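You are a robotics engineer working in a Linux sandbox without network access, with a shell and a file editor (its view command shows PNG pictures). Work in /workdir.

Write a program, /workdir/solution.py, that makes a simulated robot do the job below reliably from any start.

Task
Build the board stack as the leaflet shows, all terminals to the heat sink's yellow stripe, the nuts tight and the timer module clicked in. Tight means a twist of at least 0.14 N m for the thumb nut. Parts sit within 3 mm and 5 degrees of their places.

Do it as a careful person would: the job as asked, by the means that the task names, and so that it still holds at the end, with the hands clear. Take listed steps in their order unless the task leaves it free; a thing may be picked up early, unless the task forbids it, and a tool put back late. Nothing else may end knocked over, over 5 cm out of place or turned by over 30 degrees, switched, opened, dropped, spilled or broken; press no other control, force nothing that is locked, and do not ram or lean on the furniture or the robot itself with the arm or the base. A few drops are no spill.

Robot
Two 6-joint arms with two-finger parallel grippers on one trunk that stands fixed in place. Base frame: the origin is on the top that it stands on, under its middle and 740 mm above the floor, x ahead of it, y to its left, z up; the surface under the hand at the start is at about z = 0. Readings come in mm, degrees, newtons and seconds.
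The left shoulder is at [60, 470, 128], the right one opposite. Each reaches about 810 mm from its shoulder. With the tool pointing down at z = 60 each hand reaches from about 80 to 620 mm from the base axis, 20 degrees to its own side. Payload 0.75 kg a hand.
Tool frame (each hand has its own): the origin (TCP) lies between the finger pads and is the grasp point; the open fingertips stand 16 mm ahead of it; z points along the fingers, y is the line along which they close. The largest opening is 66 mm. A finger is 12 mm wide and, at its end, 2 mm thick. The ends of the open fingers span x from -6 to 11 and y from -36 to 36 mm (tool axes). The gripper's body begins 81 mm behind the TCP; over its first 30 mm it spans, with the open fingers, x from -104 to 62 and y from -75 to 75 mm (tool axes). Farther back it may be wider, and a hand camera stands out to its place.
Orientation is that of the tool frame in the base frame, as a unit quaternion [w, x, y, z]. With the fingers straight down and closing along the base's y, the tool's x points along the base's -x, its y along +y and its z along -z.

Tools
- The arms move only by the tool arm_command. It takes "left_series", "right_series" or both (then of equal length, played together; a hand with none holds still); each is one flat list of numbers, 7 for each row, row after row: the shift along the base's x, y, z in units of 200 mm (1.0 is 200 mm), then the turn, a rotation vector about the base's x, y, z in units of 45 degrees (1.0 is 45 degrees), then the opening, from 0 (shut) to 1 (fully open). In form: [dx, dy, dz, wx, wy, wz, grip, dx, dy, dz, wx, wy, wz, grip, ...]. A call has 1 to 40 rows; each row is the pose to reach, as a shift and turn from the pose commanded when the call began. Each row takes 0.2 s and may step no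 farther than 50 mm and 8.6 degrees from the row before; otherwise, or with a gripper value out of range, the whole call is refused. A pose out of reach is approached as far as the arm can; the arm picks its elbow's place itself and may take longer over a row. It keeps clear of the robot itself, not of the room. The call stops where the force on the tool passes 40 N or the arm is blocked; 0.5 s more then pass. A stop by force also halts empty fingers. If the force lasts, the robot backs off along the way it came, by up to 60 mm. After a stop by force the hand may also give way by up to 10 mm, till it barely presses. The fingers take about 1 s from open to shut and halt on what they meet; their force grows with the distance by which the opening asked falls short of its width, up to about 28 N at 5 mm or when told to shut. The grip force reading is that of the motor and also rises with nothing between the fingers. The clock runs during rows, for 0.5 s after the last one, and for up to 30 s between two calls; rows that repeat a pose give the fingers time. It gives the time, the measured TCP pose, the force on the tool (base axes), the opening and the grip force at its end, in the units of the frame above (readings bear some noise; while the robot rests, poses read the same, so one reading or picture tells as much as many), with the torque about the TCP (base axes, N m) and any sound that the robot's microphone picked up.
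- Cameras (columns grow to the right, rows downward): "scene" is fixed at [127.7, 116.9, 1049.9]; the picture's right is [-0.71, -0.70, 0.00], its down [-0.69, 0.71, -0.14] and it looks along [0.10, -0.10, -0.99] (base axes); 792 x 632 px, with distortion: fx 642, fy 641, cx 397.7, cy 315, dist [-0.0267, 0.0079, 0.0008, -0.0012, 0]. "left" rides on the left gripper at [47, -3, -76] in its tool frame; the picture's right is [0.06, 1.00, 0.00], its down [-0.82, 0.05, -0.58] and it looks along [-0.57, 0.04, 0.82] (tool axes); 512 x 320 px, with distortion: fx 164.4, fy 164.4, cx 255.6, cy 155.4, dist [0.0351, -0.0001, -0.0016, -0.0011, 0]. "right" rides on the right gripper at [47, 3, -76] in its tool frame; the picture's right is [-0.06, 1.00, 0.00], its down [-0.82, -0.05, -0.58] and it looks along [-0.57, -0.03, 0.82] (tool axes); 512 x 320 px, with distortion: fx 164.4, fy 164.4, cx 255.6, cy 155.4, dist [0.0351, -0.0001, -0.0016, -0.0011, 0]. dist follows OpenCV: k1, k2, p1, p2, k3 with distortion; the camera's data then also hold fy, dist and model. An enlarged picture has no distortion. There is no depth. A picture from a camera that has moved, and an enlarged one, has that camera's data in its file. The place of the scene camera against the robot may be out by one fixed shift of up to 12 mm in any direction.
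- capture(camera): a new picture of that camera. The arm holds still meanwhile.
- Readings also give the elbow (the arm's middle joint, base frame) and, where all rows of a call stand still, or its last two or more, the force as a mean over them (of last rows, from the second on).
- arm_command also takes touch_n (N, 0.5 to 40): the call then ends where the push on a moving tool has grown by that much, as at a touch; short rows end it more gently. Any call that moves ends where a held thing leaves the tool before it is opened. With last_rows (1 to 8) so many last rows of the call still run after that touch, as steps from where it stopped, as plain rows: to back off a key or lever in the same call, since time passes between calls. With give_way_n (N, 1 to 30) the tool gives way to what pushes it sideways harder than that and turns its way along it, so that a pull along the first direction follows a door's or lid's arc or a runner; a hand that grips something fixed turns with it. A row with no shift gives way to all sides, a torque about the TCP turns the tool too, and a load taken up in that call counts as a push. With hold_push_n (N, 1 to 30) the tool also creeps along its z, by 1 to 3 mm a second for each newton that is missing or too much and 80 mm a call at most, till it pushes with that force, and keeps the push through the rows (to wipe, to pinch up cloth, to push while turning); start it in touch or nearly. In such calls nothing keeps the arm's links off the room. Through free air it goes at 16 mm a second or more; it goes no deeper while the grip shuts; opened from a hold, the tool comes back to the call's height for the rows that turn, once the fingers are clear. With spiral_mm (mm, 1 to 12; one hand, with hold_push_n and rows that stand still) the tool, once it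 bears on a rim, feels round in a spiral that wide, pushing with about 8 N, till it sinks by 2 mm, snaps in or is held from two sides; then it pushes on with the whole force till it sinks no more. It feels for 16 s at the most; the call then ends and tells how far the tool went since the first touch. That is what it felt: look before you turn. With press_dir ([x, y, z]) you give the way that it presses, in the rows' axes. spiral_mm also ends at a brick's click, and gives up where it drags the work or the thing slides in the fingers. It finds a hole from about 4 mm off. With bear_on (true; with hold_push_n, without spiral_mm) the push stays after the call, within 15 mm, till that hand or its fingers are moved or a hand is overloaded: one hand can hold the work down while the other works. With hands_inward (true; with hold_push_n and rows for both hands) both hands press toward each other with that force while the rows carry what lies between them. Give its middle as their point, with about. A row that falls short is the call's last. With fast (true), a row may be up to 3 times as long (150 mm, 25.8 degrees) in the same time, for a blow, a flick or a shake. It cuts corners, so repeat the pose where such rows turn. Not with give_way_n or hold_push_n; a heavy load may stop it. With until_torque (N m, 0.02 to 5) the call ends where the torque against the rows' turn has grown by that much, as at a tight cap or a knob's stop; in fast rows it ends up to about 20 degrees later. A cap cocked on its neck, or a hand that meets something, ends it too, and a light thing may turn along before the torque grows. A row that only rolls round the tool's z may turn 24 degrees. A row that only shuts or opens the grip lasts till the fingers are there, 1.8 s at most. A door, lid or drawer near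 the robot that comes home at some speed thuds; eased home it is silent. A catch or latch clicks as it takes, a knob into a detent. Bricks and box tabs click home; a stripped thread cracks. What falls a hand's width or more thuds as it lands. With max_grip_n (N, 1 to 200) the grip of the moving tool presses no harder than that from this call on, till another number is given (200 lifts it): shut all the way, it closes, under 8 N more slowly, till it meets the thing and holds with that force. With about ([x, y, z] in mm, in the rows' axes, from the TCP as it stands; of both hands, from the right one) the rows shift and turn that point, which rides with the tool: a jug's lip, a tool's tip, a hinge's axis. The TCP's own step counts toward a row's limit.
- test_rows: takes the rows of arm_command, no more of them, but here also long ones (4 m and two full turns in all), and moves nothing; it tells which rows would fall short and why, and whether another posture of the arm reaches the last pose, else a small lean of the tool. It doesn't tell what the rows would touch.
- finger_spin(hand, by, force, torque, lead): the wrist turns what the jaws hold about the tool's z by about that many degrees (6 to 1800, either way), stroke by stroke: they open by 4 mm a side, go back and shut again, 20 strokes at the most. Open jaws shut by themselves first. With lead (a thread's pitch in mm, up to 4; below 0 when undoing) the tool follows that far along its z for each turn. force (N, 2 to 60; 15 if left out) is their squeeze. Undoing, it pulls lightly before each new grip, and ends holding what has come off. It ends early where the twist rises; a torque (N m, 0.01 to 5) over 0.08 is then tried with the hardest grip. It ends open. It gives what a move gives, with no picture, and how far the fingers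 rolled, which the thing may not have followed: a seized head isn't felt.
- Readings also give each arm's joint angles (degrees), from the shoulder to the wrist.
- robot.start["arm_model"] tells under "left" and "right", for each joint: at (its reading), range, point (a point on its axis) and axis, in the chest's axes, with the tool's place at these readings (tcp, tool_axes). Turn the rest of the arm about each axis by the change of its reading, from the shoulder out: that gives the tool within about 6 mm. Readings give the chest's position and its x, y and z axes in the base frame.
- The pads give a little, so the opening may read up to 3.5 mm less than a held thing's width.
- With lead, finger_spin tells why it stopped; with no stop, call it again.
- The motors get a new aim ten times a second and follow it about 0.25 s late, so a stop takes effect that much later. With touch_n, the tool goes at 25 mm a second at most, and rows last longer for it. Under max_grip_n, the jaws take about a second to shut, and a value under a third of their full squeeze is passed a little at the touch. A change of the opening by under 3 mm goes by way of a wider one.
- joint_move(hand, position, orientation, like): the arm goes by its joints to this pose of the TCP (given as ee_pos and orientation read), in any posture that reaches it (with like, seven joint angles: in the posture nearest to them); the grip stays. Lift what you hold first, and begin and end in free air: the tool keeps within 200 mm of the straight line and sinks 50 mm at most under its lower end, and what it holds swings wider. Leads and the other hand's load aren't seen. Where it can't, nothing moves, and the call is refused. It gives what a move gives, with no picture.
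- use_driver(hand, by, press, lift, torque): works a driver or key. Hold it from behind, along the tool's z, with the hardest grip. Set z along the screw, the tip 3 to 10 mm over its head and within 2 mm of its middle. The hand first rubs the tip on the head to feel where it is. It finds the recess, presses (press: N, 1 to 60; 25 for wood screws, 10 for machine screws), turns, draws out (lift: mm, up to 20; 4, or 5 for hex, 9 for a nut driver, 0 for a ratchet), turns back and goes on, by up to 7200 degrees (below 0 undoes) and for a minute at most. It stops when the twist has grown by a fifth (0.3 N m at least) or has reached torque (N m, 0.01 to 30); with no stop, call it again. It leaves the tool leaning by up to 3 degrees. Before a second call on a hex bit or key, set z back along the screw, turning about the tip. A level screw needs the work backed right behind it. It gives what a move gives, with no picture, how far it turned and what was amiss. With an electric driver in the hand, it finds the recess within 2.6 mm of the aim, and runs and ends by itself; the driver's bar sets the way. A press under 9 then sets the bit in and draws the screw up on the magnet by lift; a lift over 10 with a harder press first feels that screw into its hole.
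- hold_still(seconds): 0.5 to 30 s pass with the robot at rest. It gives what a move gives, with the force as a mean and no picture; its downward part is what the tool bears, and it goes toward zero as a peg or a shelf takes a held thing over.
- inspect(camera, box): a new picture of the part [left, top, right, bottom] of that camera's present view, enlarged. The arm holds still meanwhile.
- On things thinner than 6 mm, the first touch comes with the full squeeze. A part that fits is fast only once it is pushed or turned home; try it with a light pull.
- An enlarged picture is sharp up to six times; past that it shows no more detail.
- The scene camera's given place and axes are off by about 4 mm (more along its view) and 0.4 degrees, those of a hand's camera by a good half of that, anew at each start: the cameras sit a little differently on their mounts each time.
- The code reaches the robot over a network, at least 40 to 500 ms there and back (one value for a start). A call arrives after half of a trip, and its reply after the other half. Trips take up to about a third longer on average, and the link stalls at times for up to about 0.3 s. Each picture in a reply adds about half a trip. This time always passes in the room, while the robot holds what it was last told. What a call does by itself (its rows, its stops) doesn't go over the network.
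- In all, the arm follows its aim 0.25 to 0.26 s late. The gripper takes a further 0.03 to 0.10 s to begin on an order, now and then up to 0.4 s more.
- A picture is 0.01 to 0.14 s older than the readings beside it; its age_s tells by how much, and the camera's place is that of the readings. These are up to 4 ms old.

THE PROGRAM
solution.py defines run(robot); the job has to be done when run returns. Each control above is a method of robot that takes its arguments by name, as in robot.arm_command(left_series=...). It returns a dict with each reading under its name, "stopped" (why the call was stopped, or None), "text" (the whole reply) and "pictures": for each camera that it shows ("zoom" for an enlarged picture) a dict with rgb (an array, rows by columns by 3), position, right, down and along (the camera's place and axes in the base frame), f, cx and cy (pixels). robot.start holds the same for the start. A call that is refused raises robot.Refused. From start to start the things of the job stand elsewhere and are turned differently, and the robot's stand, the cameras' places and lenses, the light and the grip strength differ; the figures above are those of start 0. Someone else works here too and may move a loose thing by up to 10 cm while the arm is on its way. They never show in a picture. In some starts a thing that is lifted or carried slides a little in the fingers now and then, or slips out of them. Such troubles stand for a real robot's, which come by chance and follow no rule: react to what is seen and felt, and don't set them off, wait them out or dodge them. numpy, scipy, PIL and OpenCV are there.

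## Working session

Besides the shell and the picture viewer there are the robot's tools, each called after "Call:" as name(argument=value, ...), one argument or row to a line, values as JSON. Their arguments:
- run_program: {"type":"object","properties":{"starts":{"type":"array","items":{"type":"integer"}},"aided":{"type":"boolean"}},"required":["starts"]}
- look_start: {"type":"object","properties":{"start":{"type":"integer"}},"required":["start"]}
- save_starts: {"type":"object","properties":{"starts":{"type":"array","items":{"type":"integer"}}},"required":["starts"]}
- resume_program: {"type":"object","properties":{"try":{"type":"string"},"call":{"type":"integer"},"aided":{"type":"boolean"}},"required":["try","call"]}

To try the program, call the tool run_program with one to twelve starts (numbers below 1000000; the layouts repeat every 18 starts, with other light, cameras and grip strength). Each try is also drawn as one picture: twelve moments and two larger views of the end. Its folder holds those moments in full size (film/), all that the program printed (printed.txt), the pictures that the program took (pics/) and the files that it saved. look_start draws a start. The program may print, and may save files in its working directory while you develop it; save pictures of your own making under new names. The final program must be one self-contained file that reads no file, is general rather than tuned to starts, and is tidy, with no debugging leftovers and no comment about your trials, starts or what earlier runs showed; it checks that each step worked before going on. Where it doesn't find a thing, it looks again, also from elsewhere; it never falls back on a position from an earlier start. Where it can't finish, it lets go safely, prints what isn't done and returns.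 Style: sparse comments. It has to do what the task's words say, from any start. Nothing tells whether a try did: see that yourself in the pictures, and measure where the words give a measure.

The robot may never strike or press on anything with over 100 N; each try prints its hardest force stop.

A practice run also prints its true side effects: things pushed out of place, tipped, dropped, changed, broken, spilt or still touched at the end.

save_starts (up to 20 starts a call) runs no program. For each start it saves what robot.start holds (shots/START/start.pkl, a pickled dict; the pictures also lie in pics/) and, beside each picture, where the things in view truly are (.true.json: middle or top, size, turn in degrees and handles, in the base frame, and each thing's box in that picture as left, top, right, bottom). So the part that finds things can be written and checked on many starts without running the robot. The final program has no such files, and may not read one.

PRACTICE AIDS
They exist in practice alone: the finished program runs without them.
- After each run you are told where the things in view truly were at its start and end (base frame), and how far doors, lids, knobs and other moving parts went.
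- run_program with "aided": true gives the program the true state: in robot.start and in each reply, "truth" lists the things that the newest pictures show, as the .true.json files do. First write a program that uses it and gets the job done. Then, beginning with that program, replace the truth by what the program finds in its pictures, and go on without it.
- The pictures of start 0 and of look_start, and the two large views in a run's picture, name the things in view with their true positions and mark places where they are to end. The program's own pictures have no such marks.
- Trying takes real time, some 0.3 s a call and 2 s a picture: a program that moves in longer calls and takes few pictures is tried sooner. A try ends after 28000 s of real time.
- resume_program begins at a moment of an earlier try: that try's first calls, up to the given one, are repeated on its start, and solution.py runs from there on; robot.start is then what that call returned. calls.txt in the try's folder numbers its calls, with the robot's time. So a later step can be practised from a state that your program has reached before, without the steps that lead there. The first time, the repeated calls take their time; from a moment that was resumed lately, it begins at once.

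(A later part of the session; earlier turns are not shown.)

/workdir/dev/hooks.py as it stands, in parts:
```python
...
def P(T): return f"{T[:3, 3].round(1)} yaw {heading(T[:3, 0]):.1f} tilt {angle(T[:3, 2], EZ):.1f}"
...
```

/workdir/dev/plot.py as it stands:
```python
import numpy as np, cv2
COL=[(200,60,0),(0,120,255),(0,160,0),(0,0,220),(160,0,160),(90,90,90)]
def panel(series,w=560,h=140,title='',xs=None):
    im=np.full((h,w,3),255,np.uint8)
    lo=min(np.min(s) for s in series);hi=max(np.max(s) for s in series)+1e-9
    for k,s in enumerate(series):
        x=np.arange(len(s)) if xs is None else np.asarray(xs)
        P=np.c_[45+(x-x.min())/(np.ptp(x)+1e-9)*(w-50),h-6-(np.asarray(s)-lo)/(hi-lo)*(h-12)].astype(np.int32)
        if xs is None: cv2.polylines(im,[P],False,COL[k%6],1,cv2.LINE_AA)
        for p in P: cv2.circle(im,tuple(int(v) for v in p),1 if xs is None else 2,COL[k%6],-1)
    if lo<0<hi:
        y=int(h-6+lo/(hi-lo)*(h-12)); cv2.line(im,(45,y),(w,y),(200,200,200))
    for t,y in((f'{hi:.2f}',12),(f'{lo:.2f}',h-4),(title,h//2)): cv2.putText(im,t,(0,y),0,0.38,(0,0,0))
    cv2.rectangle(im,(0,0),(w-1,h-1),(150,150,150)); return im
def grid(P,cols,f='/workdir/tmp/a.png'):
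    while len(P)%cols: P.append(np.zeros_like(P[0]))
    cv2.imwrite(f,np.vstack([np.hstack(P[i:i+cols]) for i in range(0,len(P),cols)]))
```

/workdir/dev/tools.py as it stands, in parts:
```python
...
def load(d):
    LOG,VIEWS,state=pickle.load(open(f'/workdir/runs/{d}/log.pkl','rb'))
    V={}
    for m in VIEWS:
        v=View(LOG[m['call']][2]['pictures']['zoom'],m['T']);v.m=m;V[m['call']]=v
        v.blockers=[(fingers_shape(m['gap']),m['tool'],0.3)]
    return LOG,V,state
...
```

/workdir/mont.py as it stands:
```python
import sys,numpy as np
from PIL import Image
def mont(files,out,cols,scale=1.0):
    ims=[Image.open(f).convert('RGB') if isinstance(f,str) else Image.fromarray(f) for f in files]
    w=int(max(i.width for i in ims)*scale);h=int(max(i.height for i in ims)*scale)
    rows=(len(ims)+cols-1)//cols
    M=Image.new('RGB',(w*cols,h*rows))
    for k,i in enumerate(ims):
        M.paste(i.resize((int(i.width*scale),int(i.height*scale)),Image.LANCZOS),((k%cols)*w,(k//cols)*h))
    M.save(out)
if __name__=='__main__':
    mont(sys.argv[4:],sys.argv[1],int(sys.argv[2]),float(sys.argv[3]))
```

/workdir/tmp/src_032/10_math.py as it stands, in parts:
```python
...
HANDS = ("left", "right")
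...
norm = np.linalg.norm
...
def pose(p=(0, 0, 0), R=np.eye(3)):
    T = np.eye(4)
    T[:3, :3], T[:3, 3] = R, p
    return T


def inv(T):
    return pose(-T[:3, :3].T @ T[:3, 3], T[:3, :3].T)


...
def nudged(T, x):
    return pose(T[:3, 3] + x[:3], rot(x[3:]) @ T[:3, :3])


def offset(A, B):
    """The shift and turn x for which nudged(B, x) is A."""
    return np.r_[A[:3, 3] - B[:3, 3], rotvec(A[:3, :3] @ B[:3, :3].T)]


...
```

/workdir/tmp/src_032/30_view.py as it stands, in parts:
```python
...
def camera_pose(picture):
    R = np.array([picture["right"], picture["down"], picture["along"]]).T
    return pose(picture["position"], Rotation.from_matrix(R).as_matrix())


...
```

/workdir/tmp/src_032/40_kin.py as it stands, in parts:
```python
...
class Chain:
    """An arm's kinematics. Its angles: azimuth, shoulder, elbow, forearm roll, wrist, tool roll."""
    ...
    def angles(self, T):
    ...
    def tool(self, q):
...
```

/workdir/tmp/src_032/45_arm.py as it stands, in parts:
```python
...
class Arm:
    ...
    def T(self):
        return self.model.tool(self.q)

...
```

```bash
cd /workdir && cat src/30_view.py src/35_spot.py; cat dev/tools.py dev/show.py dev/l.sh
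```

```text
# ---------------------------------------------------------------- pictures

def camera_pose(picture):
    R = np.array([picture["right"], picture["down"], picture["along"]]).T
    return pose(picture["position"], Rotation.from_matrix(R).as_matrix())


def pick_pixels(image, uv):
    uv = uv.astype(np.float32)
    return cv2.remap(image, uv[..., 0], uv[..., 1], cv2.INTER_LINEAR, borderMode=cv2.BORDER_REPLICATE)


class View:
    """An undistorted picture, the camera's pose T and the things known to stand in the way."""

    def __init__(self, picture, T, blockers=()):
        self.picture, self.rgb = picture, np.asarray(picture["rgb"])
        self.f, self.centre = picture["f"], np.array([picture["cx"], picture["cy"]])
        self.T, self.blockers = T, list(blockers)
        self.size = np.array(self.rgb.shape[1::-1])
        level = cv2.GaussianBlur(self.rgb.astype(np.float32), (0, 0), 0.8) / 120
        grey = level.mean(2, keepdims=True)
        self.tones = np.dstack([grey, 1.5 * (level - grey)])

    @staticmethod
    def pixels(picture, T, X):
        P = apply(inv(T), X)
        return P[..., :2] / np.maximum(P[..., 2:], 1) * picture["f"] + (picture["cx"], picture["cy"])

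    def project(self, X):
        return self.pixels(self.picture, self.T, X)

    def rays(self, uv):
        xy = (np.asarray(uv, float) - self.centre) / self.f
        return unit(np.concatenate([xy, np.ones_like(xy[..., :1])], -1) @ self.T[:3, :3].T)

    def at_height(self, uv, z):
        d = self.rays(uv)
        return self.T[:3, 3] + d * (z - self.T[2, 3]) / np.minimum(d[..., 2:], -1e-3)

    def scale(self, p):
        """Pixels to the mm at p."""
        return self.f / max(apply(inv(self.T), p)[2], 1)

    def shows(self, X, margin=3):
        X = np.atleast_2d(X)
        uv = self.project(X)
        seen = ((uv > margin) & (uv < self.size - 1 - margin)).all(1)
        for shape, T, grow in self.blockers:
            seen[seen] = ~shape.hides(apply(inv(T), X[seen]), apply(inv(T), self.T[:3, 3]), grow)
        return seen

    def outline(self, shape, T):
        """The visible edge samples: their numbers, points, pixels, outward normals and tones."""
        eye = apply(inv(T), self.T[:3, 3])
        S = shape.samples(eye)
        sight = unit(eye - S[:, :3])
        facing = ((sight * S[:, 10:]).sum(1) >= 0) & (np.abs((sight * S[:, 3:6]).sum(1)) < 0.992)
        index = np.flatnonzero(facing & self.shows(apply(T, S[:, :3])))
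        index = index[~shape.hides(S[index, :3] + 0.7 * S[index, 10:] * EZ, eye)]
        S = S[index]
        X = apply(T, S[:, :3])
        uv = self.project(X)
        normal = unit(self.project(X + 0.01 * S[:, 3:6] @ T[:3, :3].T) - uv)[:, ::-1] * (1, -1)
        out = self.project(X + 0.01 * S[:, 6:9] @ T[:3, :3].T) - uv
        normal *= np.where((normal * out).sum(1) < 0, -1, 1)[:, None]
        return index, X, uv, normal, S[:, 9]

    def contrast(self, uv, normal, tone, half=1.0):
        """Strength of an edge across the normals at the pixels uv[sample, candidate]."""
        n = half * normal[:, None]
        step = pick_pixels(self.tones, uv - n) - pick_pixels(self.tones, uv + n)
        return norm(step, axis=2) * (step[..., 0] * tone[:, None] >= 0)

    def find_edges(self, uv, normal, tone, reach):
        """For each sample, how far along its normal the likeliest edge lies, and its strength."""
        s = np.arange(-np.ceil(reach) - 1, np.ceil(reach) + 1.1, 0.5)
        g = self.contrast(uv[:, None] + s[:, None] * normal[:, None], normal, tone)
        peak = (g[:, 1:-1] >= g[:, :-2]) & (g[:, 1:-1] > g[:, 2:]) & (g[:, 1:-1] > 0.025)
        score = peak * g[:, 1:-1] / (g[:, 1:-1] + 0.1) * np.exp(-0.7 * (s[1:-1] / reach) ** 2)
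        i, k = np.arange(len(uv)), score.argmax(1) + 1
        a, b, c = g[i, k - 1], g[i, k], g[i, k + 1]
        fine = np.clip(0.25 * (a - c) / np.minimum(a - 2 * b + c, -1e-9), -0.25, 0.25)
        return s[k] + fine, b * peak[i, k - 1]

    def slide(self, shape, T, reach):
        """T shifted across the view, by up to reach mm, to where the outline matches best."""
        _, X, uv, normal, tone = self.outline(shape, T)
        if len(X) < 8:
            return T
        scale = self.f / apply(inv(self.T), X)[:, 2]
        step = max(1.5 / np.median(scale), reach / 16)
        g = np.arange(-reach, reach + step / 2, step)
        moves = np.stack(np.meshgrid(g, g), -1).reshape(-1, 2)
        at = uv[:, None] + scale[:, None, None] * moves
        half = max(1.0, 0.7 * step * np.median(scale))
        across = self.contrast(at, normal, tone, half)
        along = self.contrast(at, normal[:, ::-1] * (1, -1), 0 * tone, half)
        g = np.maximum(across - along, 0)
        score = (g / (g + 0.1)).mean(0) * (1 - 0.08 * (moves ** 2).sum(1) / reach ** 2)
        return shifted(T, self.T[:3, :2] @ moves[score.argmax()])


class Fit:
    """A shape's pose fitted to its edges in some views.

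    spread is how far the pose may lie from the guess: three shifts (mm) and three turns
    (degrees), along the given axes. share is the part of the outline that found an edge."""

    def __init__(self, views, shape, guess, spread, reach=2.0, start=None, axes=np.eye(3)):
        self.T = guess if start is None else start
        weight = np.kron(np.eye(2), axes.T) / np.r_[spread[:3], np.radians(spread[3:])][:, None]
        prior = weight.T @ weight
        self.info, self.share, self.count = prior, 0.0, 0
        for fraction in (1, 0.7, 0.5, 0.3, 0.2, 0.1, 0, 0):
            rows = [r for r in (self.match(v, shape, reach * fraction) for v in views) if r]
            if not rows:
                return
            J, miss, strength, window = (np.concatenate(c) for c in zip(*rows))
            pull, x = offset(guess, self.T), np.zeros(6)
            for _ in range(4):
                left = miss - J @ x
                w = strength / (strength + 0.08) / (1 + (left / (0.3 * window)) ** 2) ** 2 / (0.45 * window) ** 2
                self.info = J.T @ (w[:, None] * J) + prior
                x = np.linalg.solve(self.info, J.T @ (w * miss) + prior @ pull)
            self.T = nudged(self.T, x)
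        good = (strength > 0.035) & (np.abs(miss - J @ x) < 0.45 * window)
        self.count, self.share = int(good.sum()), float(good.mean())

    @property
    def score(self):
        return self.count * self.share ** 4

    def match(self, view, shape, reach):
        _, X, uv, normal, tone = view.outline(shape, self.T)
        if len(X) < 6:
            return None
        P = apply(inv(view.T), X)
        window = max(2.2, max(reach, shape.slack) * view.f / np.median(P[:, 2]))
        miss, strength = view.find_edges(uv, normal, tone, window)
        g = np.c_[normal, -(normal * P[:, :2]).sum(1) / P[:, 2]] * view.f / P[:, 2:] @ view.T[:3, :3].T
        return np.c_[g, np.cross(X - self.T[:3, 3], g)], miss, strength, np.full(len(X), window)

# ---------------------------------------------------------------- finding things

def straightened(picture):
    K = np.array([[picture["f"], 0, picture["cx"]], [0, picture["f"], picture["cy"]], [0, 0, 1]])
    lens = K.copy()
    lens[1, 1] = picture.get("fy", picture["f"])
    dist = np.array(picture.get("dist", np.zeros(5)), float)
    return {**picture, "rgb": cv2.undistort(np.asarray(picture["rgb"]), lens, dist, None, K)}


def grid_points(xs, ys, z=0.0):
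    return np.stack(np.meshgrid(xs, ys, [z]), -1).reshape(-1, 3).astype(float)


CELL, PATCH = 4, 170
TABLE = grid_points(np.arange(-140, 660, CELL), np.arange(-600, 600, CELL))


@functools.cache
def board_patches(kind, step):
    """Points on a board's bare ends, terminals and fittings by the name of their colour, and points round it."""
    def points(z, *patches):
        return np.vstack([grid_points(*(np.linspace(c - r, c + r, int(2 * r / step) + 1) for c, r in ((x, w), (y, h))), z)
                          for x, y, w, h in patches])

    patches = {kind: points(0, (-59, 0, 9, 24), (59, 0, 9, 24)), "terminals": points(11, (0, -20, 42, 5))}
    for name in {"coil", "relay"} & set(kind.fittings):
        patches[name] = points(15, *[(x, 12, 9, 9) for x, f in zip(FITTINGS_X, kind.fittings) if f == name])
    return patches, points(0, (-82, 0, 6, 25), (82, 0, 6, 25), (0, 42, 60, 4), (0, -44, 60, 4))


@functools.cache
def board_pattern(kind, yaw):
    """Kernels that weigh a plan view for each of the board's colours."""
    def kernel(X):
        x, y, _ = turn(EZ, yaw) @ X.T
        return (np.histogram2d(y, x, [np.arange(-25.5, 26) * CELL] * 2)[0] / len(X)).astype(np.float32)

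    patches, rim = board_patches(kind, 1)
    return [(name, kernel(X) - kernel(rim)) for name, X in patches.items()]


def table_colour(views):
    """The commonest light, greyish colour where the views meet the table."""
    X = grid_points(np.arange(40, 420, 6), np.arange(-420, 420, 6))
    rgb = np.vstack([v.rgb[tuple(v.project(X[v.shows(X)]).astype(int).T[::-1])] for v in views]) + 1.0
    hue = np.log(rgb[:, ::2] / rgb[:, 1:2])
    keep = (rgb[:, 1] > 0.6 * np.percentile(rgb[:, 1], 90)) & (np.abs(hue) < 0.35).all(1)
    rgb, hue = rgb[keep], hue[keep]
    centre = np.median(hue[hue[:, 0] <= np.percentile(hue[:, 0], 60)], 0)
    for _ in range(4):
        near = norm(hue - centre, axis=1) < 0.05
        centre = hue[near].mean(0)
    return np.median(rgb[near], 0)


class Blob:
    """A patch of a mask: its middle at a given height, and its size (mm) across the view."""

    def __init__(self, view, pixels, z):
        self.pixels = pixels
        self.p = view.at_height(pixels.mean(0), z)
        ray = self.p - view.T[:3, 3]
        flat = (view.rays(pixels) * norm(ray) @ swing(EZ, unit(ray) + 1e-6))[:, :2]
        self.area = len(pixels) / view.scale(self.p) ** 2 * (unit(ray) @ view.T[:3, 2])
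        self.width, self.length = np.sort(cv2.minAreaRect(flat.astype(np.float32))[1]) + 1 / view.scale(self.p)
        centre, (u, v), yaw = cv2.minAreaRect(view.at_height(pixels, z)[:, :2].astype(np.float32))
        self.footprint = pose([*centre, z], turn(EZ, yaw + 90 * (u < v)))
        self.span = max(u, v), min(u, v)
        self.whole = (pixels.min(0) > 0).all() and (pixels.max(0) < view.size - 1).all()


class Colours:
    """A view's colours against the table's: red and blue as log ratios to green, and lightness."""

    def __init__(self, view, table):
        self.view = view
        level = np.log((cv2.GaussianBlur(view.rgb.astype(np.float32), (0, 0), 0.6) / table + 0.04) / 1.04)
        level = level.astype(np.float32)
        self.red, self.blue = level[..., 0] - level[..., 1], level[..., 2] - level[..., 1]
        self.light = level.max(2)
        self.grain = float(np.clip(view.scale(view.at_height(view.size / 2, 0)), 0.4, 12))
        red, blue, light = self.red, self.blue, self.light
        self.bare = (np.abs(red) < 0.05) & (np.abs(blue) < 0.1) & (light > -0.5)
        self.dark = (light < -0.55) & (np.hypot(red, blue) < 0.22)
        self.yellow = (blue < -0.55) & (red > 0.05) & (red < 0.42) & (light > -0.25)
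        self.gleam = light - self.background(light)
        self.pale = (red - self.background(red) > 0.035) & (red < 0.17) & (np.abs(blue + 0.04) < 0.12) & (self.gleam > -0.15)
        green = (red < -0.12) & (blue < -0.12) & (light > -1.2)
        self.masks = {TAN: (red > 0.11) & (red < 0.36) & (blue < -0.1) & (blue > -0.55) & (light > -0.6),
                      GREEN: green,
                      BLUE: (blue > 0.2) & (red < 0) & (light > -0.5),
                      "terminals": green,
                      "coil": (red > 0.16) & (light < -0.1),
                      "relay": (red > 0.03) & (red < 0.2) & (blue < -0.05) & (light > -0.3),
                      SPACER: self.pale,
                      NUT: (blue < -0.36) & (red > 0.1) & (red < 0.45) & (light > -0.95),
                      TIMER: (red > 0.47) & (light > -0.45)}

    def matches(self, kind, T):
        """Whether the top of a part at T shows in its own colour."""
        X = board_patches(kind, 7)[0][kind] if kind.is_board else kind.hull * (0.75, 0.75, 0) + kind.top * EZ
        seen = self.share(self.masks[kind], apply(T, X))
        return np.nansum(seen) > 0.2 * np.isfinite(seen).sum()

    def background(self, channel):
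        size = (int(70 * self.grain) | 1,) * 2
        weight = self.bare.astype(np.float32)
        return cv2.blur(channel * weight, size) / (cv2.blur(weight, size) + 0.01)

    def share(self, mask, X):
        """Which of the points show the mask; nan where they are out of sight."""
        seen = self.view.shows(X)
        out = np.full(len(X), np.nan)
        out[seen] = mask[tuple(np.round(self.view.project(X[seen])).astype(int).T[::-1])]
        return out

    def blobs(self, mask, z, close=0.0, least=20):
        mask = mask.astype(np.uint8)
        for operation, mm in ((cv2.MORPH_OPEN, 0.8), (cv2.MORPH_CLOSE, close)):
            k = int(mm * self.grain) | 1
            mask = cv2.morphologyEx(mask, operation, cv2.getStructuringElement(cv2.MORPH_ELLIPSE, (k, k)))
        count, labels, stats, _ = cv2.connectedComponentsWithStats(mask)
        return [Blob(self.view, np.argwhere(labels == i)[:, ::-1], z) for i in range(1, count)
                if stats[i, cv2.CC_STAT_AREA] > max(6, 0.3 * least * self.grain ** 2)]

    def on_colour(self, blob):
        """Whether the blob is ringed by strong colour, as print on a thing is."""
        ways = np.array([turn(EZ, a)[:2, 0] for a in range(0, 360, 15)])
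        ring = blob.pixels[(blob.pixels @ ways.T).argmax(0)] + ways * (1 + self.view.scale(blob.p))
        return (pick_pixels(np.hypot(self.red, self.blue), ring[None]) > 0.2).mean() > 0.5

    def stripes(self):
        return [b.footprint for b in self.blobs(self.yellow | (self.blue < -0.3) & (self.red > 0.05) & (self.light > -0.1), SINK_TOP, 7)
                if 60 < b.span[0] < 125 and b.span[1] < 20]

    def boards(self, possible):
        """Where each board's pattern of colours fits best, with how well it does."""
        seen = TABLE[self.view.shows(TABLE + 10 * EZ)]
        if not len(seen):
            return []
        xs, ys = (np.arange(a - 20, b + 21, CELL) for a, b in zip(seen.min(0)[:2], seen.max(0)[:2]))
        X = grid_points(xs, ys)
        layers = {name: np.nan_to_num(self.share(self.masks[name], X + z * EZ)).reshape(len(ys), -1).astype(np.float32)
                  for name, z in ((TAN, 8), (GREEN, 8), (BLUE, 10), ("terminals", 16), ("coil", 19), ("relay", 21))}
        allowed, found = possible(X + 10 * EZ), []
        for kind in (TAN, GREEN, BLUE):
            if min(layers[kind].sum(), layers["terminals"].sum()) < 12:
                continue
            scores = []
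            for yaw in range(0, 360, 10):
                ends, terminals, *fittings = (np.maximum(cv2.filter2D(layers[name], -1, kernel, borderType=0), 0)
                                              for name, kernel in board_pattern(kind, yaw))
                scores.append(((ends + 0.02) * terminals * np.mean(fittings, 0)).ravel() ** (1 / 3) * allowed)
< truncated lines 298-300 >
...d, key=lambda f: -f[0])

    def board_poses(self, kind, guess):
        """Poses near the guess, however turned, that best match the board's colours: a search by trial and refinement."""
        patches, rim = board_patches(kind, 7)
        blur = 2 * self.view.scale(guess)
        layers = {name: cv2.GaussianBlur(self.masks[name].astype(np.float32), (0, 0), blur) for name in patches}
        spread, chance = np.r_[15, 15, 25, np.radians([30, 30, 30])], np.random.default_rng(0)
        for yaw in range(0, 360, 60):
            best = np.zeros((1, 6))
            for scale in 0.68 ** np.arange(8):
                x = best[chance.integers(len(best), size=700)] + scale * spread * chance.normal(size=(700, 6))
                p, R = guess + x[:, :3] @ self.view.T[:3, :3].T, Rotation.from_rotvec(x[:, 3:]).as_matrix() @ turn(EZ, yaw)
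                outside, *inside = (self.view.project(X @ R.transpose(0, 2, 1) + p[:, None]) for X in (rim, *patches.values()))
                score = sum(pick_pixels(layer, uv).mean(1) - pick_pixels(layer, outside).mean(1) / 2
                            for layer, uv in zip(layers.values(), inside))
                best = x[np.argsort(-score)[:20]]
            yield score.max(), [pose(p[i], R[i]) for i in np.argsort(-score)[:8]]

    def newcomers(self, before, kind):
        """Where something that may be of this kind has turned up since the view before."""
        change = norm([self.red - before.red, self.blue - before.blue, self.light - before.light], axis=0)
        mask = (change > 0.1) & (~(self.bare | self.dark) if kind.is_board else self.masks[kind])
        blobs = self.blobs(cv2.medianBlur(mask.astype(np.uint8), 3), 0, kind.radius / 4)
        return [b.p for b in blobs if 0.15 < b.area / kind.radius ** 2 < 4 and b.length < 3 * kind.radius]

    def parts(self, possible):
        """Rough guesses at the parts in view, at places that possible(points) allows."""
        found, covered = [], np.zeros(self.red.shape, np.uint8)
        for score, part in self.boards(possible):
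            if score > 0.3 and all(norm(part.p - other.p) > 55 for other in found):
                found.append(part)
                hull = self.view.project(apply(part.T, part.kind.hull * (1.05, 1.1, 1)))
                cv2.fillConvexPoly(covered, cv2.convexHull(hull.astype(np.int32)), 1)
        for kind, area, length, width in ((TIMER, (260, 1150), 48, 15), (NUT, (130, 520), 31, 11), (SPACER, (45, 430), 36, 7)):
            for b in self.blobs(self.masks[kind], kind.foot + 2, 5 if kind is SPACER else 1.5, area[0]):
                u, v = b.pixels.T
                if not (area[0] < b.area < area[1] and b.length < length and b.width > width and b.whole):
                    continue
                if covered[v, u].mean() > 0.6 or not possible(b.p[None])[0]:
                    continue
                if kind is SPACER and (np.percentile(self.gleam[v, u], 90) < 0.1 or self.on_colour(b)):
                    continue
                found.append(Part(kind, pose(b.p)))
                cv2.fillConvexPoly(covered, cv2.convexHull(b.pixels.astype(np.int32)), 1)
        return found


def fit_sink(view, guess, doubt):
    """The best fit of the heat sink within about doubt mm of the guess."""
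    spread, fits = np.repeat((doubt, doubt / 6), 3), []
    for up, x, y, z in sorted(itertools.product((0, -1, 1), repeat=4), key=norm)[:int(1.6 * doubt)]:
        start = nudged(guess, np.array([0, 0, up / 4, x / 700, y / 700, z / 600]) * doubt)
        fit = Fit([view], SINK, guess, spread, 1 + doubt / 10, view.slide(SINK, start, 1.3 * doubt))
        fits.append(Fit([view], SINK, guess, 5 * spread, 1 + doubt / 30, fit.T))
        if fits[-1].share > 0.8:
            break
    return max(fits, key=lambda f: f.share)


def find_sink(colours):
    """The heat sink's pose, by the best fit to a yellow stripe in view, or None."""
    guesses = [stripe @ pose(R=turn(EZ, flip)) @ pose((0, 33.3, -SINK_TOP))
               for stripe in colours.stripes() for flip in (0, 180)]
    fit = max((fit_sink(colours.view, guess, 15) for guess in guesses), key=lambda f: f.count, default=None)
    if fit and fit.share > 0.55:
        return pose(colours.view.at_height(colours.view.project(fit.T[:3, 3]), 0), turn(EZ, heading(fit.T[:3, 0])))
    return None


def find_leaflet(all_colours, sink):
    """The pose of the leaflet: where a sheet's outline best parts pale from not pale."""
    lean = turn(EY, LEAFLET_LEAN)
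    along, up = np.linspace(-200, 200, 21), np.linspace(10, 110, 6)
    inside = np.array([(0, y, 9) for y in along] + [(0, s * 202, z) for z in up for s in (-1, 1)]) @ lean.T
    outside = inside + np.array([(-14, 0, -8)] * len(along) + [(0, s * 20, 0) for _ in up for s in (-1, 1)])
    sheets = [c.pale & (c.light > 0.05) for c in all_colours]

    def best(middle, reach, step, yaws):
        feet = middle + grid_points(*[np.arange(-reach, reach + 1, step)] * 2)
        scores = np.zeros((len(yaws), len(feet)))
        for (i, yaw), (c, sheet) in itertools.product(enumerate(yaws), zip(all_colours, sheets)):
            a, b = (c.share(sheet, (feet[:, None] + X @ turn(EZ, yaw).T).reshape(-1, 3)) for X in (inside, outside))
            scores[i] += np.nan_to_num(a - b).reshape(len(feet), -1).sum(1)
        i, k = np.nonzero(scores >= scores.max() - 1)
        return feet[k].mean(0), yaws[i].mean()

    foot, yaw = best(sink[:3, 3] + 200 * EX, 130, 13, np.arange(-15, 16, 5))
    foot, yaw = best(foot, 12, 4, yaw + np.arange(-4, 5, 2))
    return pose(foot, turn(EZ, yaw) @ lean)


def resting_poses(colours, kind, guess):
    """Groups of ways that a part may lie at a rough guess, the likely ones first."""
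    def turned(R, z, yaws):
        return [pose(colours.view.at_height(pixel, floor + z), turn(EZ, yaw) @ R) for yaw in yaws]

    pixel, floor = colours.view.project(guess[:3, 3]), guess[2, 3] - kind.foot - 2
    floor *= floor > 12 + 12 * kind.is_board
    if kind.is_board:
        tilts = [(EZ, 0, 2), (EZ, 0, 16)] + [(a, s * d, 11) for a, d in ((EX, 17), (EY, 8), (EX + EY, 8), (EX - EY, 8))
                                             for s in (-1, 1)]
        for yaw in heading(guess[:3, 0]) + np.array([0, 7, -7]):
            yield [T for axis, tilt, z in tilts for T in turned(turn(axis, tilt), z, [yaw])]
        for _, poses in sorted(colours.board_poses(kind, guess[:3, 3]), key=lambda found: -found[0]):
            yield poses
    elif kind is SPACER:
        yield turned(np.eye(3), 12, [0]) + turned(np.eye(3), 18, [0])
        yield [T for z in (6, 12) for T in turned(turn(EY, 90), z, range(0, 180, 12))]
        yield [T for tilt in (30, 60) for T in turned(turn(EY, tilt), 13, range(0, 360, 24))]
    elif kind is NUT:
        yield turned(np.eye(3), 9, [0]) + turned(turn(EY, 180), 9, [0])
        for tilts in ((50, 90), (25, 120, 150)):
            yield [T for tilt in tilts for T in turned(turn(EY, tilt), 10, range(0, 360, 24))]
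    else:
        sides = ((EX, 90, 10.5), (EX, -90, 10.5), (EY, 90, 13), (EY, -90, 13), (EX, 180, 14))
        yield turned(np.eye(3), 14, range(0, 360, 20))
        yield [T for axis, tilt, z in sides for T in turned(turn(axis, tilt), z, range(0, 360, 30))]
        for tilt in (25, 55, 120):
            yield [T for axis in (EX, -EX, EY, -EY) for T in turned(turn(axis, tilt), 17, range(0, 360, 30))]


def mark_shows(colours, T):
    """Whether the timer's yellow mark is where this pose puts it."""
    X = np.array([(x, -9, 14.2) for x in (-3, 0, 3)] + [(x, -11, z) for x in (-2, 2) for z in (-2, 4, 10)])
    eye = apply(inv(T), colours.view.T[:3, 3])
    X = X[(unit(eye - X) * ([EZ] * 3 + [-EY] * 6)).sum(1) > 0.25]
    seen = colours.share((colours.blue < -0.5) & (colours.red < 0.45), apply(T, X)) if len(X) else np.zeros(0)
    if np.isfinite(seen).any():
        return np.nanmean(seen) > 0.6
    return np.nansum(colours.share(colours.yellow, apply(T, TIMER.hull * 0.8))) < 2


def plausible(colours, kind, fit):
    if fit.count < (80 if kind.is_board else 26) or apply(fit.T, kind.hull)[:, 2].min() < (-3 if kind is SPACER else -9):
        return False
    if kind.is_board:
        return fit.T[2, 2] > 0.25
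    return kind is not TIMER or mark_shows(colours, fit.T)


def fit_part(colours, kind, guess):
    """The best fit of a resting part near a rough guess, or None."""
    view, best = colours.view, None
    spread, reaches = ((15, 15, 10, 12, 12, 10), [5]) if kind.is_board else ((8, 8, 4, 1, 1, 20), [2, 0.6])
    for poses in resting_poses(colours, kind, guess):
        for T in poses:
            start = view.slide(kind.shape, T, 9)
            for reach in reaches:
                fit = Fit([view], kind.shape, T, spread, reach, start)
                if fit.share > 0.4:
                    fit = Fit([view], kind.shape, T, spread, reach / 2, fit.T)
                if (not best or fit.score > best.score) and plausible(colours, kind, fit):
                    best = fit
        if best and best.share > 0.75:
            break
    return best if best and best.share > 0.55 else None


def centred(view, shape, p, reach):
    """The point p, moved by up to reach mm onto an upright shape if that shows."""
    fit = Fit([view], shape, pose(p), (reach, reach, 0.1, 0.1, 0.1, 0.1), 0.5, view.slide(shape, pose(p), reach))
    return fit.T[:3, 3] if fit.share > 0.68 and fit.count > 30 or fit.share > 0.8 and fit.count > 16 else p


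def refit(view, kind, T, doubt, tilt=2.0):
    """The fit of a part that should be at T, within doubt mm and tilt degrees."""
    fits = [Fit([view], kind.shape, T, [doubt] * 3 + [tilt, tilt, 4], reach, start)
            for start in (T, view.slide(kind.shape, T, 1.5 * doubt)) for reach in (0.7, 2)]
    return max(fits, key=lambda f: f.share)


import sys,glob,pickle,os
sys.path[:0]=['/workdir','/workdir/dev']
for _f in sorted(glob.glob('/workdir/src/[0-8]*.py')): exec(compile(open(_f).read(),_f,'exec'))
from mont import mont
from plot import panel,grid
np.set_printoptions(precision=2,suppress=True,linewidth=200)
def draw(view,items,up=1,text=''):
    im=cv2.resize(view.rgb,None,fx=up,fy=up,interpolation=cv2.INTER_CUBIC)
    for shape,T in items:
        _,X,uv,n,t=view.outline(shape,T)
        if not len(X): continue
        m,s=view.find_edges(uv,n,t,2.5)
        for p,mm,ss in zip(uv,m,s):
            cv2.circle(im,tuple(int(v) for v in np.round(((p+.5)*up-.5)*16)),16,(0,255,0) if ss>0.035 and abs(mm)<1 else (255,0,0),-1,cv2.LINE_AA,4)
    cv2.putText(im,text,(3,16),0,0.55,(255,255,0),1,cv2.LINE_AA)
    return im
def bundle(views,Ts,build,par,free,iters=5,reach=(6,4,3,2.5,2.5)):
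    """fit shape dims and one pose per view (or per group of views)"""
    par=dict(par);Ts=list(Ts)
    for it in range(iters):
        sh=build(par); shd=[build({**par,k:par[k]+0.01}) for k in free]
        n=len(free); A=np.eye(n)*0.01;b=np.zeros(n);back=[];res=[]
        for v,T in zip(views,Ts):
            idx,X,uv,nr,t=v.outline(sh,T); w0=reach[min(it,len(reach)-1)]
            m,s=v.find_edges(uv,nr,t,w0); P=apply(inv(v.T),X)
            g=np.c_[nr,-(nr*P[:,:2]).sum(1)/P[:,2]]*v.f/P[:,2:]@v.T[:3,:3].T
            J=np.c_[g,np.cross(X-T[:3,3],g)]; eye=apply(inv(T),v.T[:3,3])
            D=np.array([((apply(T,d.samples(eye)[idx,:3])-X)*g).sum(1)/0.01 for d in shd]).T
            w=s/(s+.08)/(1+(m/(0.45*w0))**2)**2
            H=np.linalg.inv(J.T@(w[:,None]*J)+1e-3*np.eye(6)); C=J.T@(w[:,None]*D); e=J.T@(w*m)
            A+=D.T@(w[:,None]*D)-C.T@H@C; b+=D.T@(w*m)-C.T@H@e; back.append((H,C,e)); res.append(m[s>0.035])
        d=np.linalg.solve(A,b)
        for k,x in zip(free,d): par[k]+=x
        Ts=[nudged(T,H@(e-C@d)) for T,(H,C,e) in zip(Ts,back)]
    sd=np.sqrt(np.diag(np.linalg.inv(A)))
    print('median px',round(np.median(np.abs(np.concatenate(res))),3),', '.join(f'{k}={par[k]:.2f}({s:.2f})' for k,s in zip(free,sd)))
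    return par,Ts
def load(d):
    LOG,VIEWS,state=pickle.load(open(f'/workdir/runs/{d}/log.pkl','rb'))
    V={}
    for m in VIEWS:
        v=View(LOG[m['call']][2]['pictures']['zoom'],m['T']);v.m=m;V[m['call']]=v
        v.blockers=[(fingers_shape(m['gap']),m['tool'],0.3)]
    return LOG,V,state
def bundlez(views,Ts,zs,build,par,free,iters=6,reach=(4,3,2.5,2.5,2.5),zsd=0.5):
    par=dict(par);Ts=[pose(v.at_height(v.project(T[:3,3]),z),T[:3,:3]) for v,T,z in zip(views,Ts,zs)]
    for it in range(iters):
        sh=build(par); shd=[build({**par,k:par[k]+0.01}) for k in free]
        n=len(free); A=np.eye(n)*0.01;b=np.zeros(n);back=[];res=[]
        for v,T,z in zip(views,Ts,zs):
            idx,X,uv,nr,t=v.outline(sh,T); w0=reach[min(it,len(reach)-1)]
            m,s=v.find_edges(uv,nr,t,w0); P=apply(inv(v.T),X)
            g=np.c_[nr,-(nr*P[:,:2]).sum(1)/P[:,2]]*v.f/P[:,2:]@v.T[:3,:3].T
            J=np.c_[g,np.cross(X-T[:3,3],g)]; eye=apply(inv(T),v.T[:3,3])
            D=np.array([((apply(T,d.samples(eye)[idx,:3])-X)*g).sum(1)/0.01 for d in shd]).T
            w=s/(s+.08)/(1+(m/(0.45*w0))**2)**2
            pr=np.diag([1e-3,1e-3,1/zsd**2,1/.005**2,1/.005**2,1e-1]);pull=np.r_[0,0,z-T[2,3],rotvec(swing(T[:3,2],EZ))]
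            H=np.linalg.inv(J.T@(w[:,None]*J)+pr); C=J.T@(w[:,None]*D); e=J.T@(w*m)+pr@pull
            A+=D.T@(w[:,None]*D)-C.T@H@C; b+=D.T@(w*m)-C.T@H@e; back.append((H,C,e)); res.append(m[s>0.035])
        d=np.linalg.solve(A,b)
        for k,x in zip(free,d): par[k]+=x
        Ts=[nudged(T,H@(e-C@d)) for T,(H,C,e) in zip(Ts,back)]
    sd=np.sqrt(np.diag(np.linalg.inv(A)))
    print(len(views),'median px',round(np.median(np.abs(np.concatenate(res))),3),', '.join(f'{k}={par[k]:.2f}({s:.2f})' for k,s in zip(free,sd)))
    return par,Ts
KINDS = {k.name: k for k in (TAN, GREEN, BLUE, SPACER, NUT, TIMER)}
def cases(what,name='',pattern='*'):
    for f in sorted(glob.glob(f'/workdir/tmp/sets/{pattern}.pkl')):
        for c in pickle.load(open(f,'rb')):
            if c['what']==what and name in c['name']:
                m=c['m'];c['view']=View({**c['pic'],'rgb':cv2.imdecode(c['pic']['rgb'],1)},m['T'],[(fingers_shape(m['gap']),m['tool'],0.3),(SINK,c['sink'],.5)])
                yield c
import sys; sys.path.insert(0,'/workdir/dev')
from tools import *
KINDS = {k.name: k for k in (TAN, GREEN, BLUE, SPACER, NUT, TIMER)}
ims=[];scale=float(sys.argv[1]);cols=int(sys.argv[2])
for a in sys.argv[3:]:
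    if '_' in a: LOG,V,st=load(a);continue
    k=int(a.rstrip('r'));F=[f for f in st['fits'] if f[0]==k];F=[max(F,key=lambda f:f[3])] if F and a[-1]!='r' else []
    if k in V: ims.append(draw(V[k],[(KINDS[f[1]].shape,f[2]) for f in F],1,f'{k} '+' '.join(f'{f[3]:.2f}' for f in F)))
    elif LOG[k][2].get('pictures'): ims.append(list(LOG[k][2]['pictures'].values())[0]['rgb'])
mont(ims,'/workdir/tmp/a.png',cols,scale)
#!/bin/bash
# l.sh RUN c0 c1 [width]
awk -v a=$2 -v b=$3 '{c=substr($2,2)+0} c>=a && c<=b' /workdir/runs/$1/say.txt | sed -E 's/ +/ /g; s/\[ /[/g; s/arm_command stopped //' | grep -v BEND | cut -c1-${4:-130}
```

```bash
cd /workdir && cat > tmp/t4.py <<'EOF'
import sys; sys.path.insert(0,'/workdir/dev')
from tools import *
from scipy.optimize import least_squares
def rp(r,h):
    w,x,y,z=r[h+'_orientation'];return pose(r[h+'_ee_pos'],Rotation.from_quat([x,y,z,w]).as_matrix())
for d in sorted(glob.glob('/workdir/runs/032*'))[5:9]:
    LOG,VIEWS,st=pickle.load(open(d+'/log.pkl','rb'))
    for h in HANDS:
        ch=Chain(LOG[0][2],h)
        m0=inv(rp(LOG[0][2],h))@camera_pose(LOG[0][2]['pictures'][h]);P=[]
        for c,(n,k,r) in enumerate(LOG):
            if n=='inspect' and k['camera']==h and h+'_ee_pos' in LOG[c-1][2]:
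                P.append((rp(LOG[c-1][2],h),camera_pose(r['pictures']['zoom']),LOG[c-1][0],c))
        def A(x): return np.array([offset(nudged(R@nudged(m0,x[:6]),x[6:12]),C) for R,C,_,_ in P])*[1,1,1,200,200,200]
        def B(x): return np.array([offset(ch.tool(ch.angles(R)+x[6:12])@nudged(m0,x[:6]),C) for R,C,_,_ in P])*[1,1,1,200,200,200]
        def Z(x): return np.array([offset(R@nudged(m0,x[:6]),C) for R,C,_,_ in P])*[1,1,1,200,200,200]
        for f in (Z,A,B):
            s=least_squares(lambda x:f(x).ravel(),np.zeros(12),loss='soft_l1',f_scale=.2)
            E=f(s.x)
            print(d[-2:],h[0],len(P),f.__name__,(1.48*np.median(np.abs(E),0)),s.x*([1,1,1,57.3,57.3,57.3]+([57.3]*6 if f is B else [1,1,1,57.3,57.3,57.3])))
print(LOG[P[3][3]][2].keys(), LOG[P[3][3]][2]['text'])
EOF
python3 tmp/t4.py
```

```text
54 l 100 Z [0.56 0.44 0.21 0.16 0.22 0.19] [-0.63 -0.19 -0.36  0.03  0.02 -0.02  0.    0.    0.    0.    0.    0.  ]
54 l 100 A [0.15 0.18 0.2  0.15 0.16 0.19] [-0.5   0.21 -0.57  0.03  0.02 -0.16 -0.56 -0.46 -0.2   0.   -0.04 -0.14]
54 l 100 B [0.21 0.24 0.2  0.16 0.15 0.19] [-0.48  0.45 -0.46  0.03  0.02  0.27 -0.09 -0.01  0.03  0.02 -0.05 -0.38]
54 r 28 Z [0.31 0.36 0.25 0.2  0.15 0.17] [-0.04  0.93 -0.2   0.08  0.13 -0.02  0.    0.    0.    0.    0.    0.  ]
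54 r 28 A [0.22 0.25 0.22 0.15 0.15 0.18] [-0.65  0.81  0.74  0.04  0.14 -0.11 -0.45 -0.77  0.82  0.01 -0.03 -0.09]
54 r 28 B [0.24 0.25 0.24 0.19 0.14 0.15] [-0.4  -0.61 -0.31  0.06  0.13 -1.56  0.02 -0.1   0.19 -0.02 -0.11  1.56]
55 l 58 Z [0.53 0.55 0.23 0.33 0.22 0.16] [ 0.17 -0.33  0.34 -0.03  0.05  0.05  0.    0.    0.    0.    0.    0.  ]
55 l 58 A [0.19 0.24 0.22 0.17 0.15 0.17] [-0.27 -0.37  0.18 -0.02  0.09  0.04 -0.5   0.54 -0.16 -0.07 -0.06 -0.01]
55 l 58 B [0.25 0.28 0.24 0.17 0.15 0.16] [-0.25  0.27  0.23 -0.02  0.09  0.81 -0.03 -0.15  0.24  0.02 -0.17 -0.8 ]
55 r 53 Z [0.34 0.35 0.21 0.21 0.25 0.12] [-0.85  0.5   0.26  0.06  0.11 -0.    0.    0.    0.    0.    0.    0.  ]
55 r 53 A [0.22 0.2  0.21 0.17 0.18 0.12] [-0.83 -0.26  0.96 -0.01  0.09 -0.03 -0.72  0.47  0.76 -0.08 -0.06 -0.03]
55 r 53 B [0.33 0.23 0.21 0.18 0.16 0.15] [-0.9   0.94  0.38  0.    0.09  1.39  0.12  0.02 -0.06 -0.08  0.06 -1.25]
56 l 59 Z [0.67 0.81 0.17 0.54 0.28 0.16] [ 0.27 -0.99  0.01  0.11 -0.13  0.04  0.    0.    0.    0.    0.    0.  ]
56 l 59 A [0.18 0.23 0.17 0.14 0.14 0.16] [ 0.46 -0.8  -0.15  0.11 -0.09  0.06  0.42  0.64 -0.16  0.11  0.06  0.02]
56 l 59 B [0.25 0.28 0.24 0.14 0.22 0.17] [ 0.43 -0.6  -0.18  0.1  -0.1   0.29  0.07  0.01  0.01  0.03  0.08 -0.18]
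56 r 137 Z [0.43 1.27 0.26 0.76 0.31 0.22] [ 0.26 -0.78  0.31  0.18  0.01 -0.07  0.    0.    0.    0.    0.    0.  ]
56 r 137 A [0.21 0.19 0.24 0.22 0.14 0.2 ] [ 0.21 -0.65  0.96  0.17  0.01 -0.07  0.26  0.79  0.71  0.15  0.05  0.01]
56 r 137 B [0.3  0.29 0.31 0.21 0.21 0.22] [ 0.07  1.66  0.82  0.17  0.02  2.74  0.    0.09 -0.24  0.12  0.06 -2.84]
57 l 40 Z [0.39 0.64 0.27 0.2  0.22 0.17] [-0.04  0.13 -0.2   0.06 -0.05 -0.04  0.    0.    0.    0.    0.    0.  ]
57 l 40 A [0.24 0.14 0.27 0.13 0.12 0.15] [-0.01  0.4  -0.07  0.1  -0.04  0.06 -0.27 -0.52  0.13  0.04 -0.07  0.1 ]
57 l 40 B [0.23 0.12 0.28 0.19 0.17 0.16] [-0.01  0.03 -0.06  0.1  -0.04 -0.49 -0.07  0.08 -0.14  0.07  0.08  0.36]
57 r 78 Z [0.25 0.46 0.19 0.27 0.21 0.19] [-0.05  0.62 -0.19  0.1   0.11 -0.05  0.    0.    0.    0.    0.    0.  ]
57 r 78 A [0.16 0.19 0.2  0.18 0.15 0.18] [-0.31  0.69  0.55  0.08  0.16 -0.1  -0.07 -0.55  0.71  0.07 -0.05 -0.06]
57 r 78 B [0.26 0.2  0.26 0.2  0.13 0.19] [-0.3  -0.26 -0.11  0.07  0.15 -1.17 -0.   -0.12  0.17 -0.03 -0.12  1.13]
dict_keys(['stopped', 'text', '4.48 times; it has an f, cx and cy of its own', 'truth', 'pictures']) 4.48 times; it has an f, cx and cy of its own
```

```bash
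cd /workdir && cat > tmp/t5.py <<'EOF'
import sys; sys.path.insert(0,'/workdir/dev')
from tools import *
from scipy.optimize import least_squares
from collections import defaultdict
def rp(r,h):
    w,x,y,z=r[h+'_orientation'];return pose(r[h+'_ee_pos'],Rotation.from_quat([x,y,z,w]).as_matrix())
G=defaultdict(list);BB=[]
for d in sorted(glob.glob('/workdir/runs/032*')):
    LOG,VIEWS,st=pickle.load(open(d+'/log.pkl','rb'))
    for h in HANDS:
        m0=inv(rp(LOG[0][2],h))@camera_pose(LOG[0][2]['pictures'][h]);P=[]
        for c,(n,k,r) in enumerate(LOG):
            if n=='inspect' and k['camera']==h:
                j=c-1
                while h+'_ee_pos' not in LOG[j][2]: j-=1
                kk=LOG[j][1]
                P.append((rp(LOG[j][2],h),camera_pose(r['pictures']['zoom']),(LOG[j][0],bool(kk.get('fast')),len(kk.get(h+'_series',[]))==7,min(c-j,2)),c))
        def A(x): return np.array([offset(nudged(R,x[6:12]),C@inv(nudged(m0,x[:6]))) for R,C,_,_ in P])*[1,1,1,200,200,200]
        s=least_squares(lambda x:A(x).ravel(),np.zeros(12),loss='soft_l1',f_scale=.2)
        for p,e in zip(P,A(s.x)): G[p[2]].append(e)
        print(d[-2:],h[0],s.x*([1,1,1,57.3,57.3,57.3]*2))
for k,v in G.items():
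    v=np.array(v);print(k,len(v),np.sqrt((v**2).mean(0)),np.percentile(norm(v[:,:3],axis=1),[50,90,99,100]))
EOF
python3 tmp/t5.py
```

```text
48 l [ 0.42 -0.13 -0.2  -0.03  0.14  0.05  0.58  0.57 -0.01 -0.01 -0.04  0.01]
48 r [ 0.45 -0.65  0.68  0.   -0.   -0.02  0.41  0.77  0.59  0.   -0.03 -0.01]
50 l [ 0.22  0.5   0.04 -0.05 -0.02  0.    0.34 -0.51  0.08 -0.05  0.   -0.03]
50 r [ 0.59  0.22  1.04 -0.03 -0.02 -0.1   0.53 -0.49  0.7  -0.04  0.02 -0.03]
51 l [ 0.31  0.62 -0.46 -0.15 -0.04 -0.03  0.27 -0.81 -0.22 -0.14 -0.03  0.03]
51 r [ 0.39  0.41  0.47 -0.08  0.03  0.    0.48 -0.66  0.28 -0.12 -0.03  0.06]
52 l [-0.37 -0.63 -0.05 -0.01  0.04 -0.13 -0.53  0.67  0.14  0.02  0.01 -0.13]
52 r [-0.72 -0.67  0.46 -0.03 -0.02 -0.14 -0.77  0.58  0.38  0.02  0.01 -0.1 ]
53 l [-0.59  0.42 -0.06  0.05  0.1  -0.03 -0.47 -0.24 -0.18 -0.03 -0.04  0.01]
53 r [-0.56  0.29  0.23 -0.05  0.06 -0.01 -0.47 -0.43  0.5  -0.02 -0.04  0.03]
54 l [-0.52  0.08 -0.54  0.04  0.02 -0.16 -0.52 -0.45 -0.18  0.   -0.04 -0.14]
54 r [-0.65  0.74  0.66  0.04  0.14 -0.1  -0.41 -0.76  0.76  0.01 -0.03 -0.09]
55 l [-0.28 -0.39  0.14 -0.03  0.09  0.04 -0.42  0.46 -0.19 -0.07 -0.05 -0.  ]
55 r [-0.81 -0.29  0.9  -0.01  0.09 -0.03 -0.64  0.39  0.68 -0.07 -0.07 -0.03]
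56 l [ 0.46 -0.78 -0.13  0.11 -0.09  0.05  0.35  0.79 -0.15  0.11  0.06  0.01]
56 r [ 0.22 -0.67  0.98  0.17  0.01 -0.07  0.2   0.97  0.76  0.15  0.05  0.01]
57 l [-0.02  0.48 -0.05  0.1  -0.04  0.06 -0.19 -0.46  0.14  0.04 -0.07  0.11]
57 r [-0.31  0.61  0.6   0.08  0.16 -0.11 -0.02 -0.46  0.79  0.07 -0.05 -0.06]
58 l [ 0.59  0.58 -0.18 -0.15  0.03  0.07  0.53 -0.68 -0.22 -0.06 -0.04 -0.05]
58 r [ 0.62  0.82  0.81  0.01 -0.01 -0.05  0.73 -0.46  0.54 -0.08 -0.04 -0.02]
59 l [ 0.44  0.37 -0.13  0.08 -0.09  0.05  0.23 -0.31  0.    0.03  0.08  0.01]
59 r [ 0.6   0.41  0.39  0.12 -0.15 -0.    0.39 -0.17  0.41  0.06  0.06  0.02]
60 l [-0.32 -0.58 -0.41  0.06  0.01  0.03 -0.33  0.67 -0.33  0.01 -0.03 -0.02]
60 r [-0.62 -0.55  1.02 -0.03  0.04  0.02 -0.54  0.57  0.68  0.01 -0.04  0.01]
('start', False, False, 1) 12 [0.29 0.34 0.95 0.24 0.27 0.18] [0.49 0.96 2.9  3.13]
('hold_still', False, False, 1) 228 [0.16 0.16 0.18 0.15 0.16 0.17] [0.25 0.41 0.51 0.62]
('arm_command', True, False, 1) 528 [0.26 0.26 0.3  0.21 0.22 0.39] [0.36 0.72 1.24 1.99]
('arm_command', False, False, 1) 617 [0.16 0.17 0.23 0.18 0.16 0.17] [0.26 0.44 0.78 2.05]
('arm_command', False, True, 1) 241 [0.15 0.15 0.17 0.16 0.16 0.16] [0.24 0.4  0.51 0.54]
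('arm_command', True, False, 2) 63 [0.21 0.25 0.28 0.17 0.22 0.2 ] [0.34 0.71 0.82 0.84]
('hold_still', False, False, 2) 12 [0.16 0.21 0.13 0.12 0.12 0.18] [0.25 0.44 0.5  0.5 ]
('arm_command', False, False, 2) 10 [0.15 0.11 0.64 0.24 0.17 0.11] [0.59 0.89 1.02 1.03]
```

```bash
cd /workdir && cat dev/ed.py; grep -n "STEP 1[2-5]\|FAILED" runs/032_start50/say.txt; dev/l.sh 032_start50 556 700 170 | grep -v "move \|grip" | head -60; cat > tmp/t6.py <<'EOF'
import sys; sys.path.insert(0,'/workdir/dev')
from tools import *
LOG,VIEWS,st=pickle.load(open('/workdir/runs/032_start50/log.pkl','rb'))
for n,(c,s) in st['snaps'].items():
    s=pickle.loads(s);print(n,c,' '.join(f"{k[:3]}{T[:2,3].round()}{'*'*f}" for k,T,f in s['parts']))
print(s['sink'][:3,3], s['leaflet'][:3,3])
EOF
python3 tmp/t6.py
```

```text
import glob
def sub(name,*pairs):
    p=glob.glob(f'/workdir/src/{name}*')[0] if '/' not in name else '/workdir/'+name;s=open(p).read()
    for a,b in zip(pairs[::2],pairs[1::2]):
        if isinstance(a,tuple):
            i=s.index(a[0]);j=s.index(a[1],i) if a[1] else len(s);s=s[:i]+b+s[j:]
        else:
            assert a in s,(name,a);s=s.replace(a,b)
    open(p,'w').write(s)
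430: 652.3 c378 STEP 12 thumb nut (-63, -22, 93.60000000000001)
519: 846.4 c471 STEP 13 thumb nut (63, 22, 93.60000000000001)
588:1028.0 c556 STEP 14 thumb nut (63, -22, 93.60000000000001)
731:1223.6 c695 FAILED Lost('no thumb nut was found')
1028.0 c556 confirmed [0.04 -0.23 1.06 0.39 0.08 -0. ] 0.99/103 0.99/103
1028.0 c556 DONE 13 thumb nut
1028.0 c556 STEP 14 thumb nut (63, -22, 93.60000000000001)
1031.4 c558 SCENE
1031.4 c558 saw tim[164. 88.] spa[385. 150.]
1031.4 c559 SCENE
1031.4 c559 saw tim[164. 88.]
1038.8 c562 saw tim[161. 93.]
1041.0 c564 saw tim[159. 92.]
1043.2 c566 saw tim[164. 93.]
1045.7 c568 saw
1048.1 c570 saw
1051.0 c572 saw
1054.1 c574 saw
1056.2 c576 saw
1058.8 c578 saw
1061.1 c580 saw
1063.5 c582 saw
1065.9 c584 saw
1068.3 c586 saw
1077.6 c590 saw
1079.7 c592 saw
1082.1 c594 saw
1084.1 c596 saw
1086.1 c598 saw
1088.1 c600 saw
1090.5 c602 saw
1092.4 c604 saw
1095.9 c606 saw
1097.8 c608 saw
1103.1 c610 saw
1109.2 c613 saw
1111.0 c615 saw
1112.9 c617 saw
1114.8 c619 saw
1117.2 c621 saw
1120.7 c623 saw
1123.0 c625 saw
1126.4 c627 saw
1131.4 c630 saw
1133.6 c632 SCENE
1133.6 c632 saw tim[164. 88.]
1138.1 c634 saw
1141.9 c636 saw tim[163. 94.]
1144.3 c638 saw tim[164. 93.]
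1146.2 c640 saw
1148.5 c642 saw
1150.5 c644 saw
1152.8 c646 saw
1154.6 c648 saw
1157.0 c650 saw
1165.8 c653 saw
1167.6 c655 saw
1170.2 c657 saw
1172.2 c659 saw
1174.5 c661 saw
1176.7 c663 saw
1186.5 c666 saw
1190.0 c668 saw
1192.0 c670 saw
0 30 
1 53 blu[200. 336.] tim[164.  94.] thu[260. 224.] thu[378.   1.] thu[ 105. -155.] spa[302. -66.] spa[ 332. -104.] spa[82. 32.] spa[ 257. -118.] spa[105. -61.] spa[ 134. -249.]
2 77 blu[200. 336.] tim[163.  94.] thu[260. 224.] thu[378.   1.] thu[ 105. -155.] spa[302. -66.] spa[ 331. -104.] spa[ 256. -119.] spa[105. -61.] spa[ 133. -249.]
3 101 blu[200. 336.] tim[163.  94.] thu[260. 224.] thu[378.   1.] thu[ 105. -155.] spa[301. -66.] spa[ 332. -104.] spa[ 256. -119.] spa[ 134. -249.] tan[ -4. 304.]
4 125 blu[200. 336.] tim[164.  94.] thu[259. 224.] thu[378.   1.] thu[ 105. -155.] spa[296. -69.] spa[ 256. -119.] spa[ 134. -249.] tan[ -4. 304.] spa[ 395. -135.]
5 148 blu[200. 336.] tim[164.  94.] thu[259. 224.] thu[378.   1.] thu[ 105. -155.] spa[301. -66.] spa[ 133. -248.] tan[ -4. 304.] spa[ 395. -135.]
6 186 blu[196. 324.] tim[164.  94.] thu[262. 226.] thu[379.   0.] thu[ 106. -155.] spa[302. -79.] spa[ 133. -248.] spa[ 394. -140.] spa[374. -89.]
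7 210 blu[200. 332.] tim[163.  94.] thu[259. 224.] thu[377.   1.] thu[ 105. -154.] spa[ 134. -247.] spa[ 394. -140.] spa[374. -89.]
8 235 blu[200. 332.] tim[164.  93.] thu[259. 223.] thu[377.   1.] thu[ 106. -154.] spa[ 394. -140.] spa[374. -89.] thu[ 157. -305.]
9 258 blu[200. 332.] tim[164.  93.] thu[260. 222.] thu[378.   0.] thu[ 106. -155.] spa[374. -89.] thu[ 157. -305.]
10 283 blu[200. 332.] tim[164.  93.] thu[259. 223.] thu[376.   1.] thu[ 106. -154.] thu[ 157. -305.]
11 308 tim[164.  88.] thu[259. 217.] thu[376.  -4.] thu[ 106. -159.] thu[ 157. -305.]
12 378 tim[164.  94.] thu[ 106. -154.] thu[ 157. -305.] gre[272. 204.]
13 471 tim[164.  88.] thu[ 157. -305.] gre[272. 204.]
14 556 tim[164.  88.] gre[272. 204.]
[256.98  90.85   0.  ] [428.98 123.85   0.  ]
```

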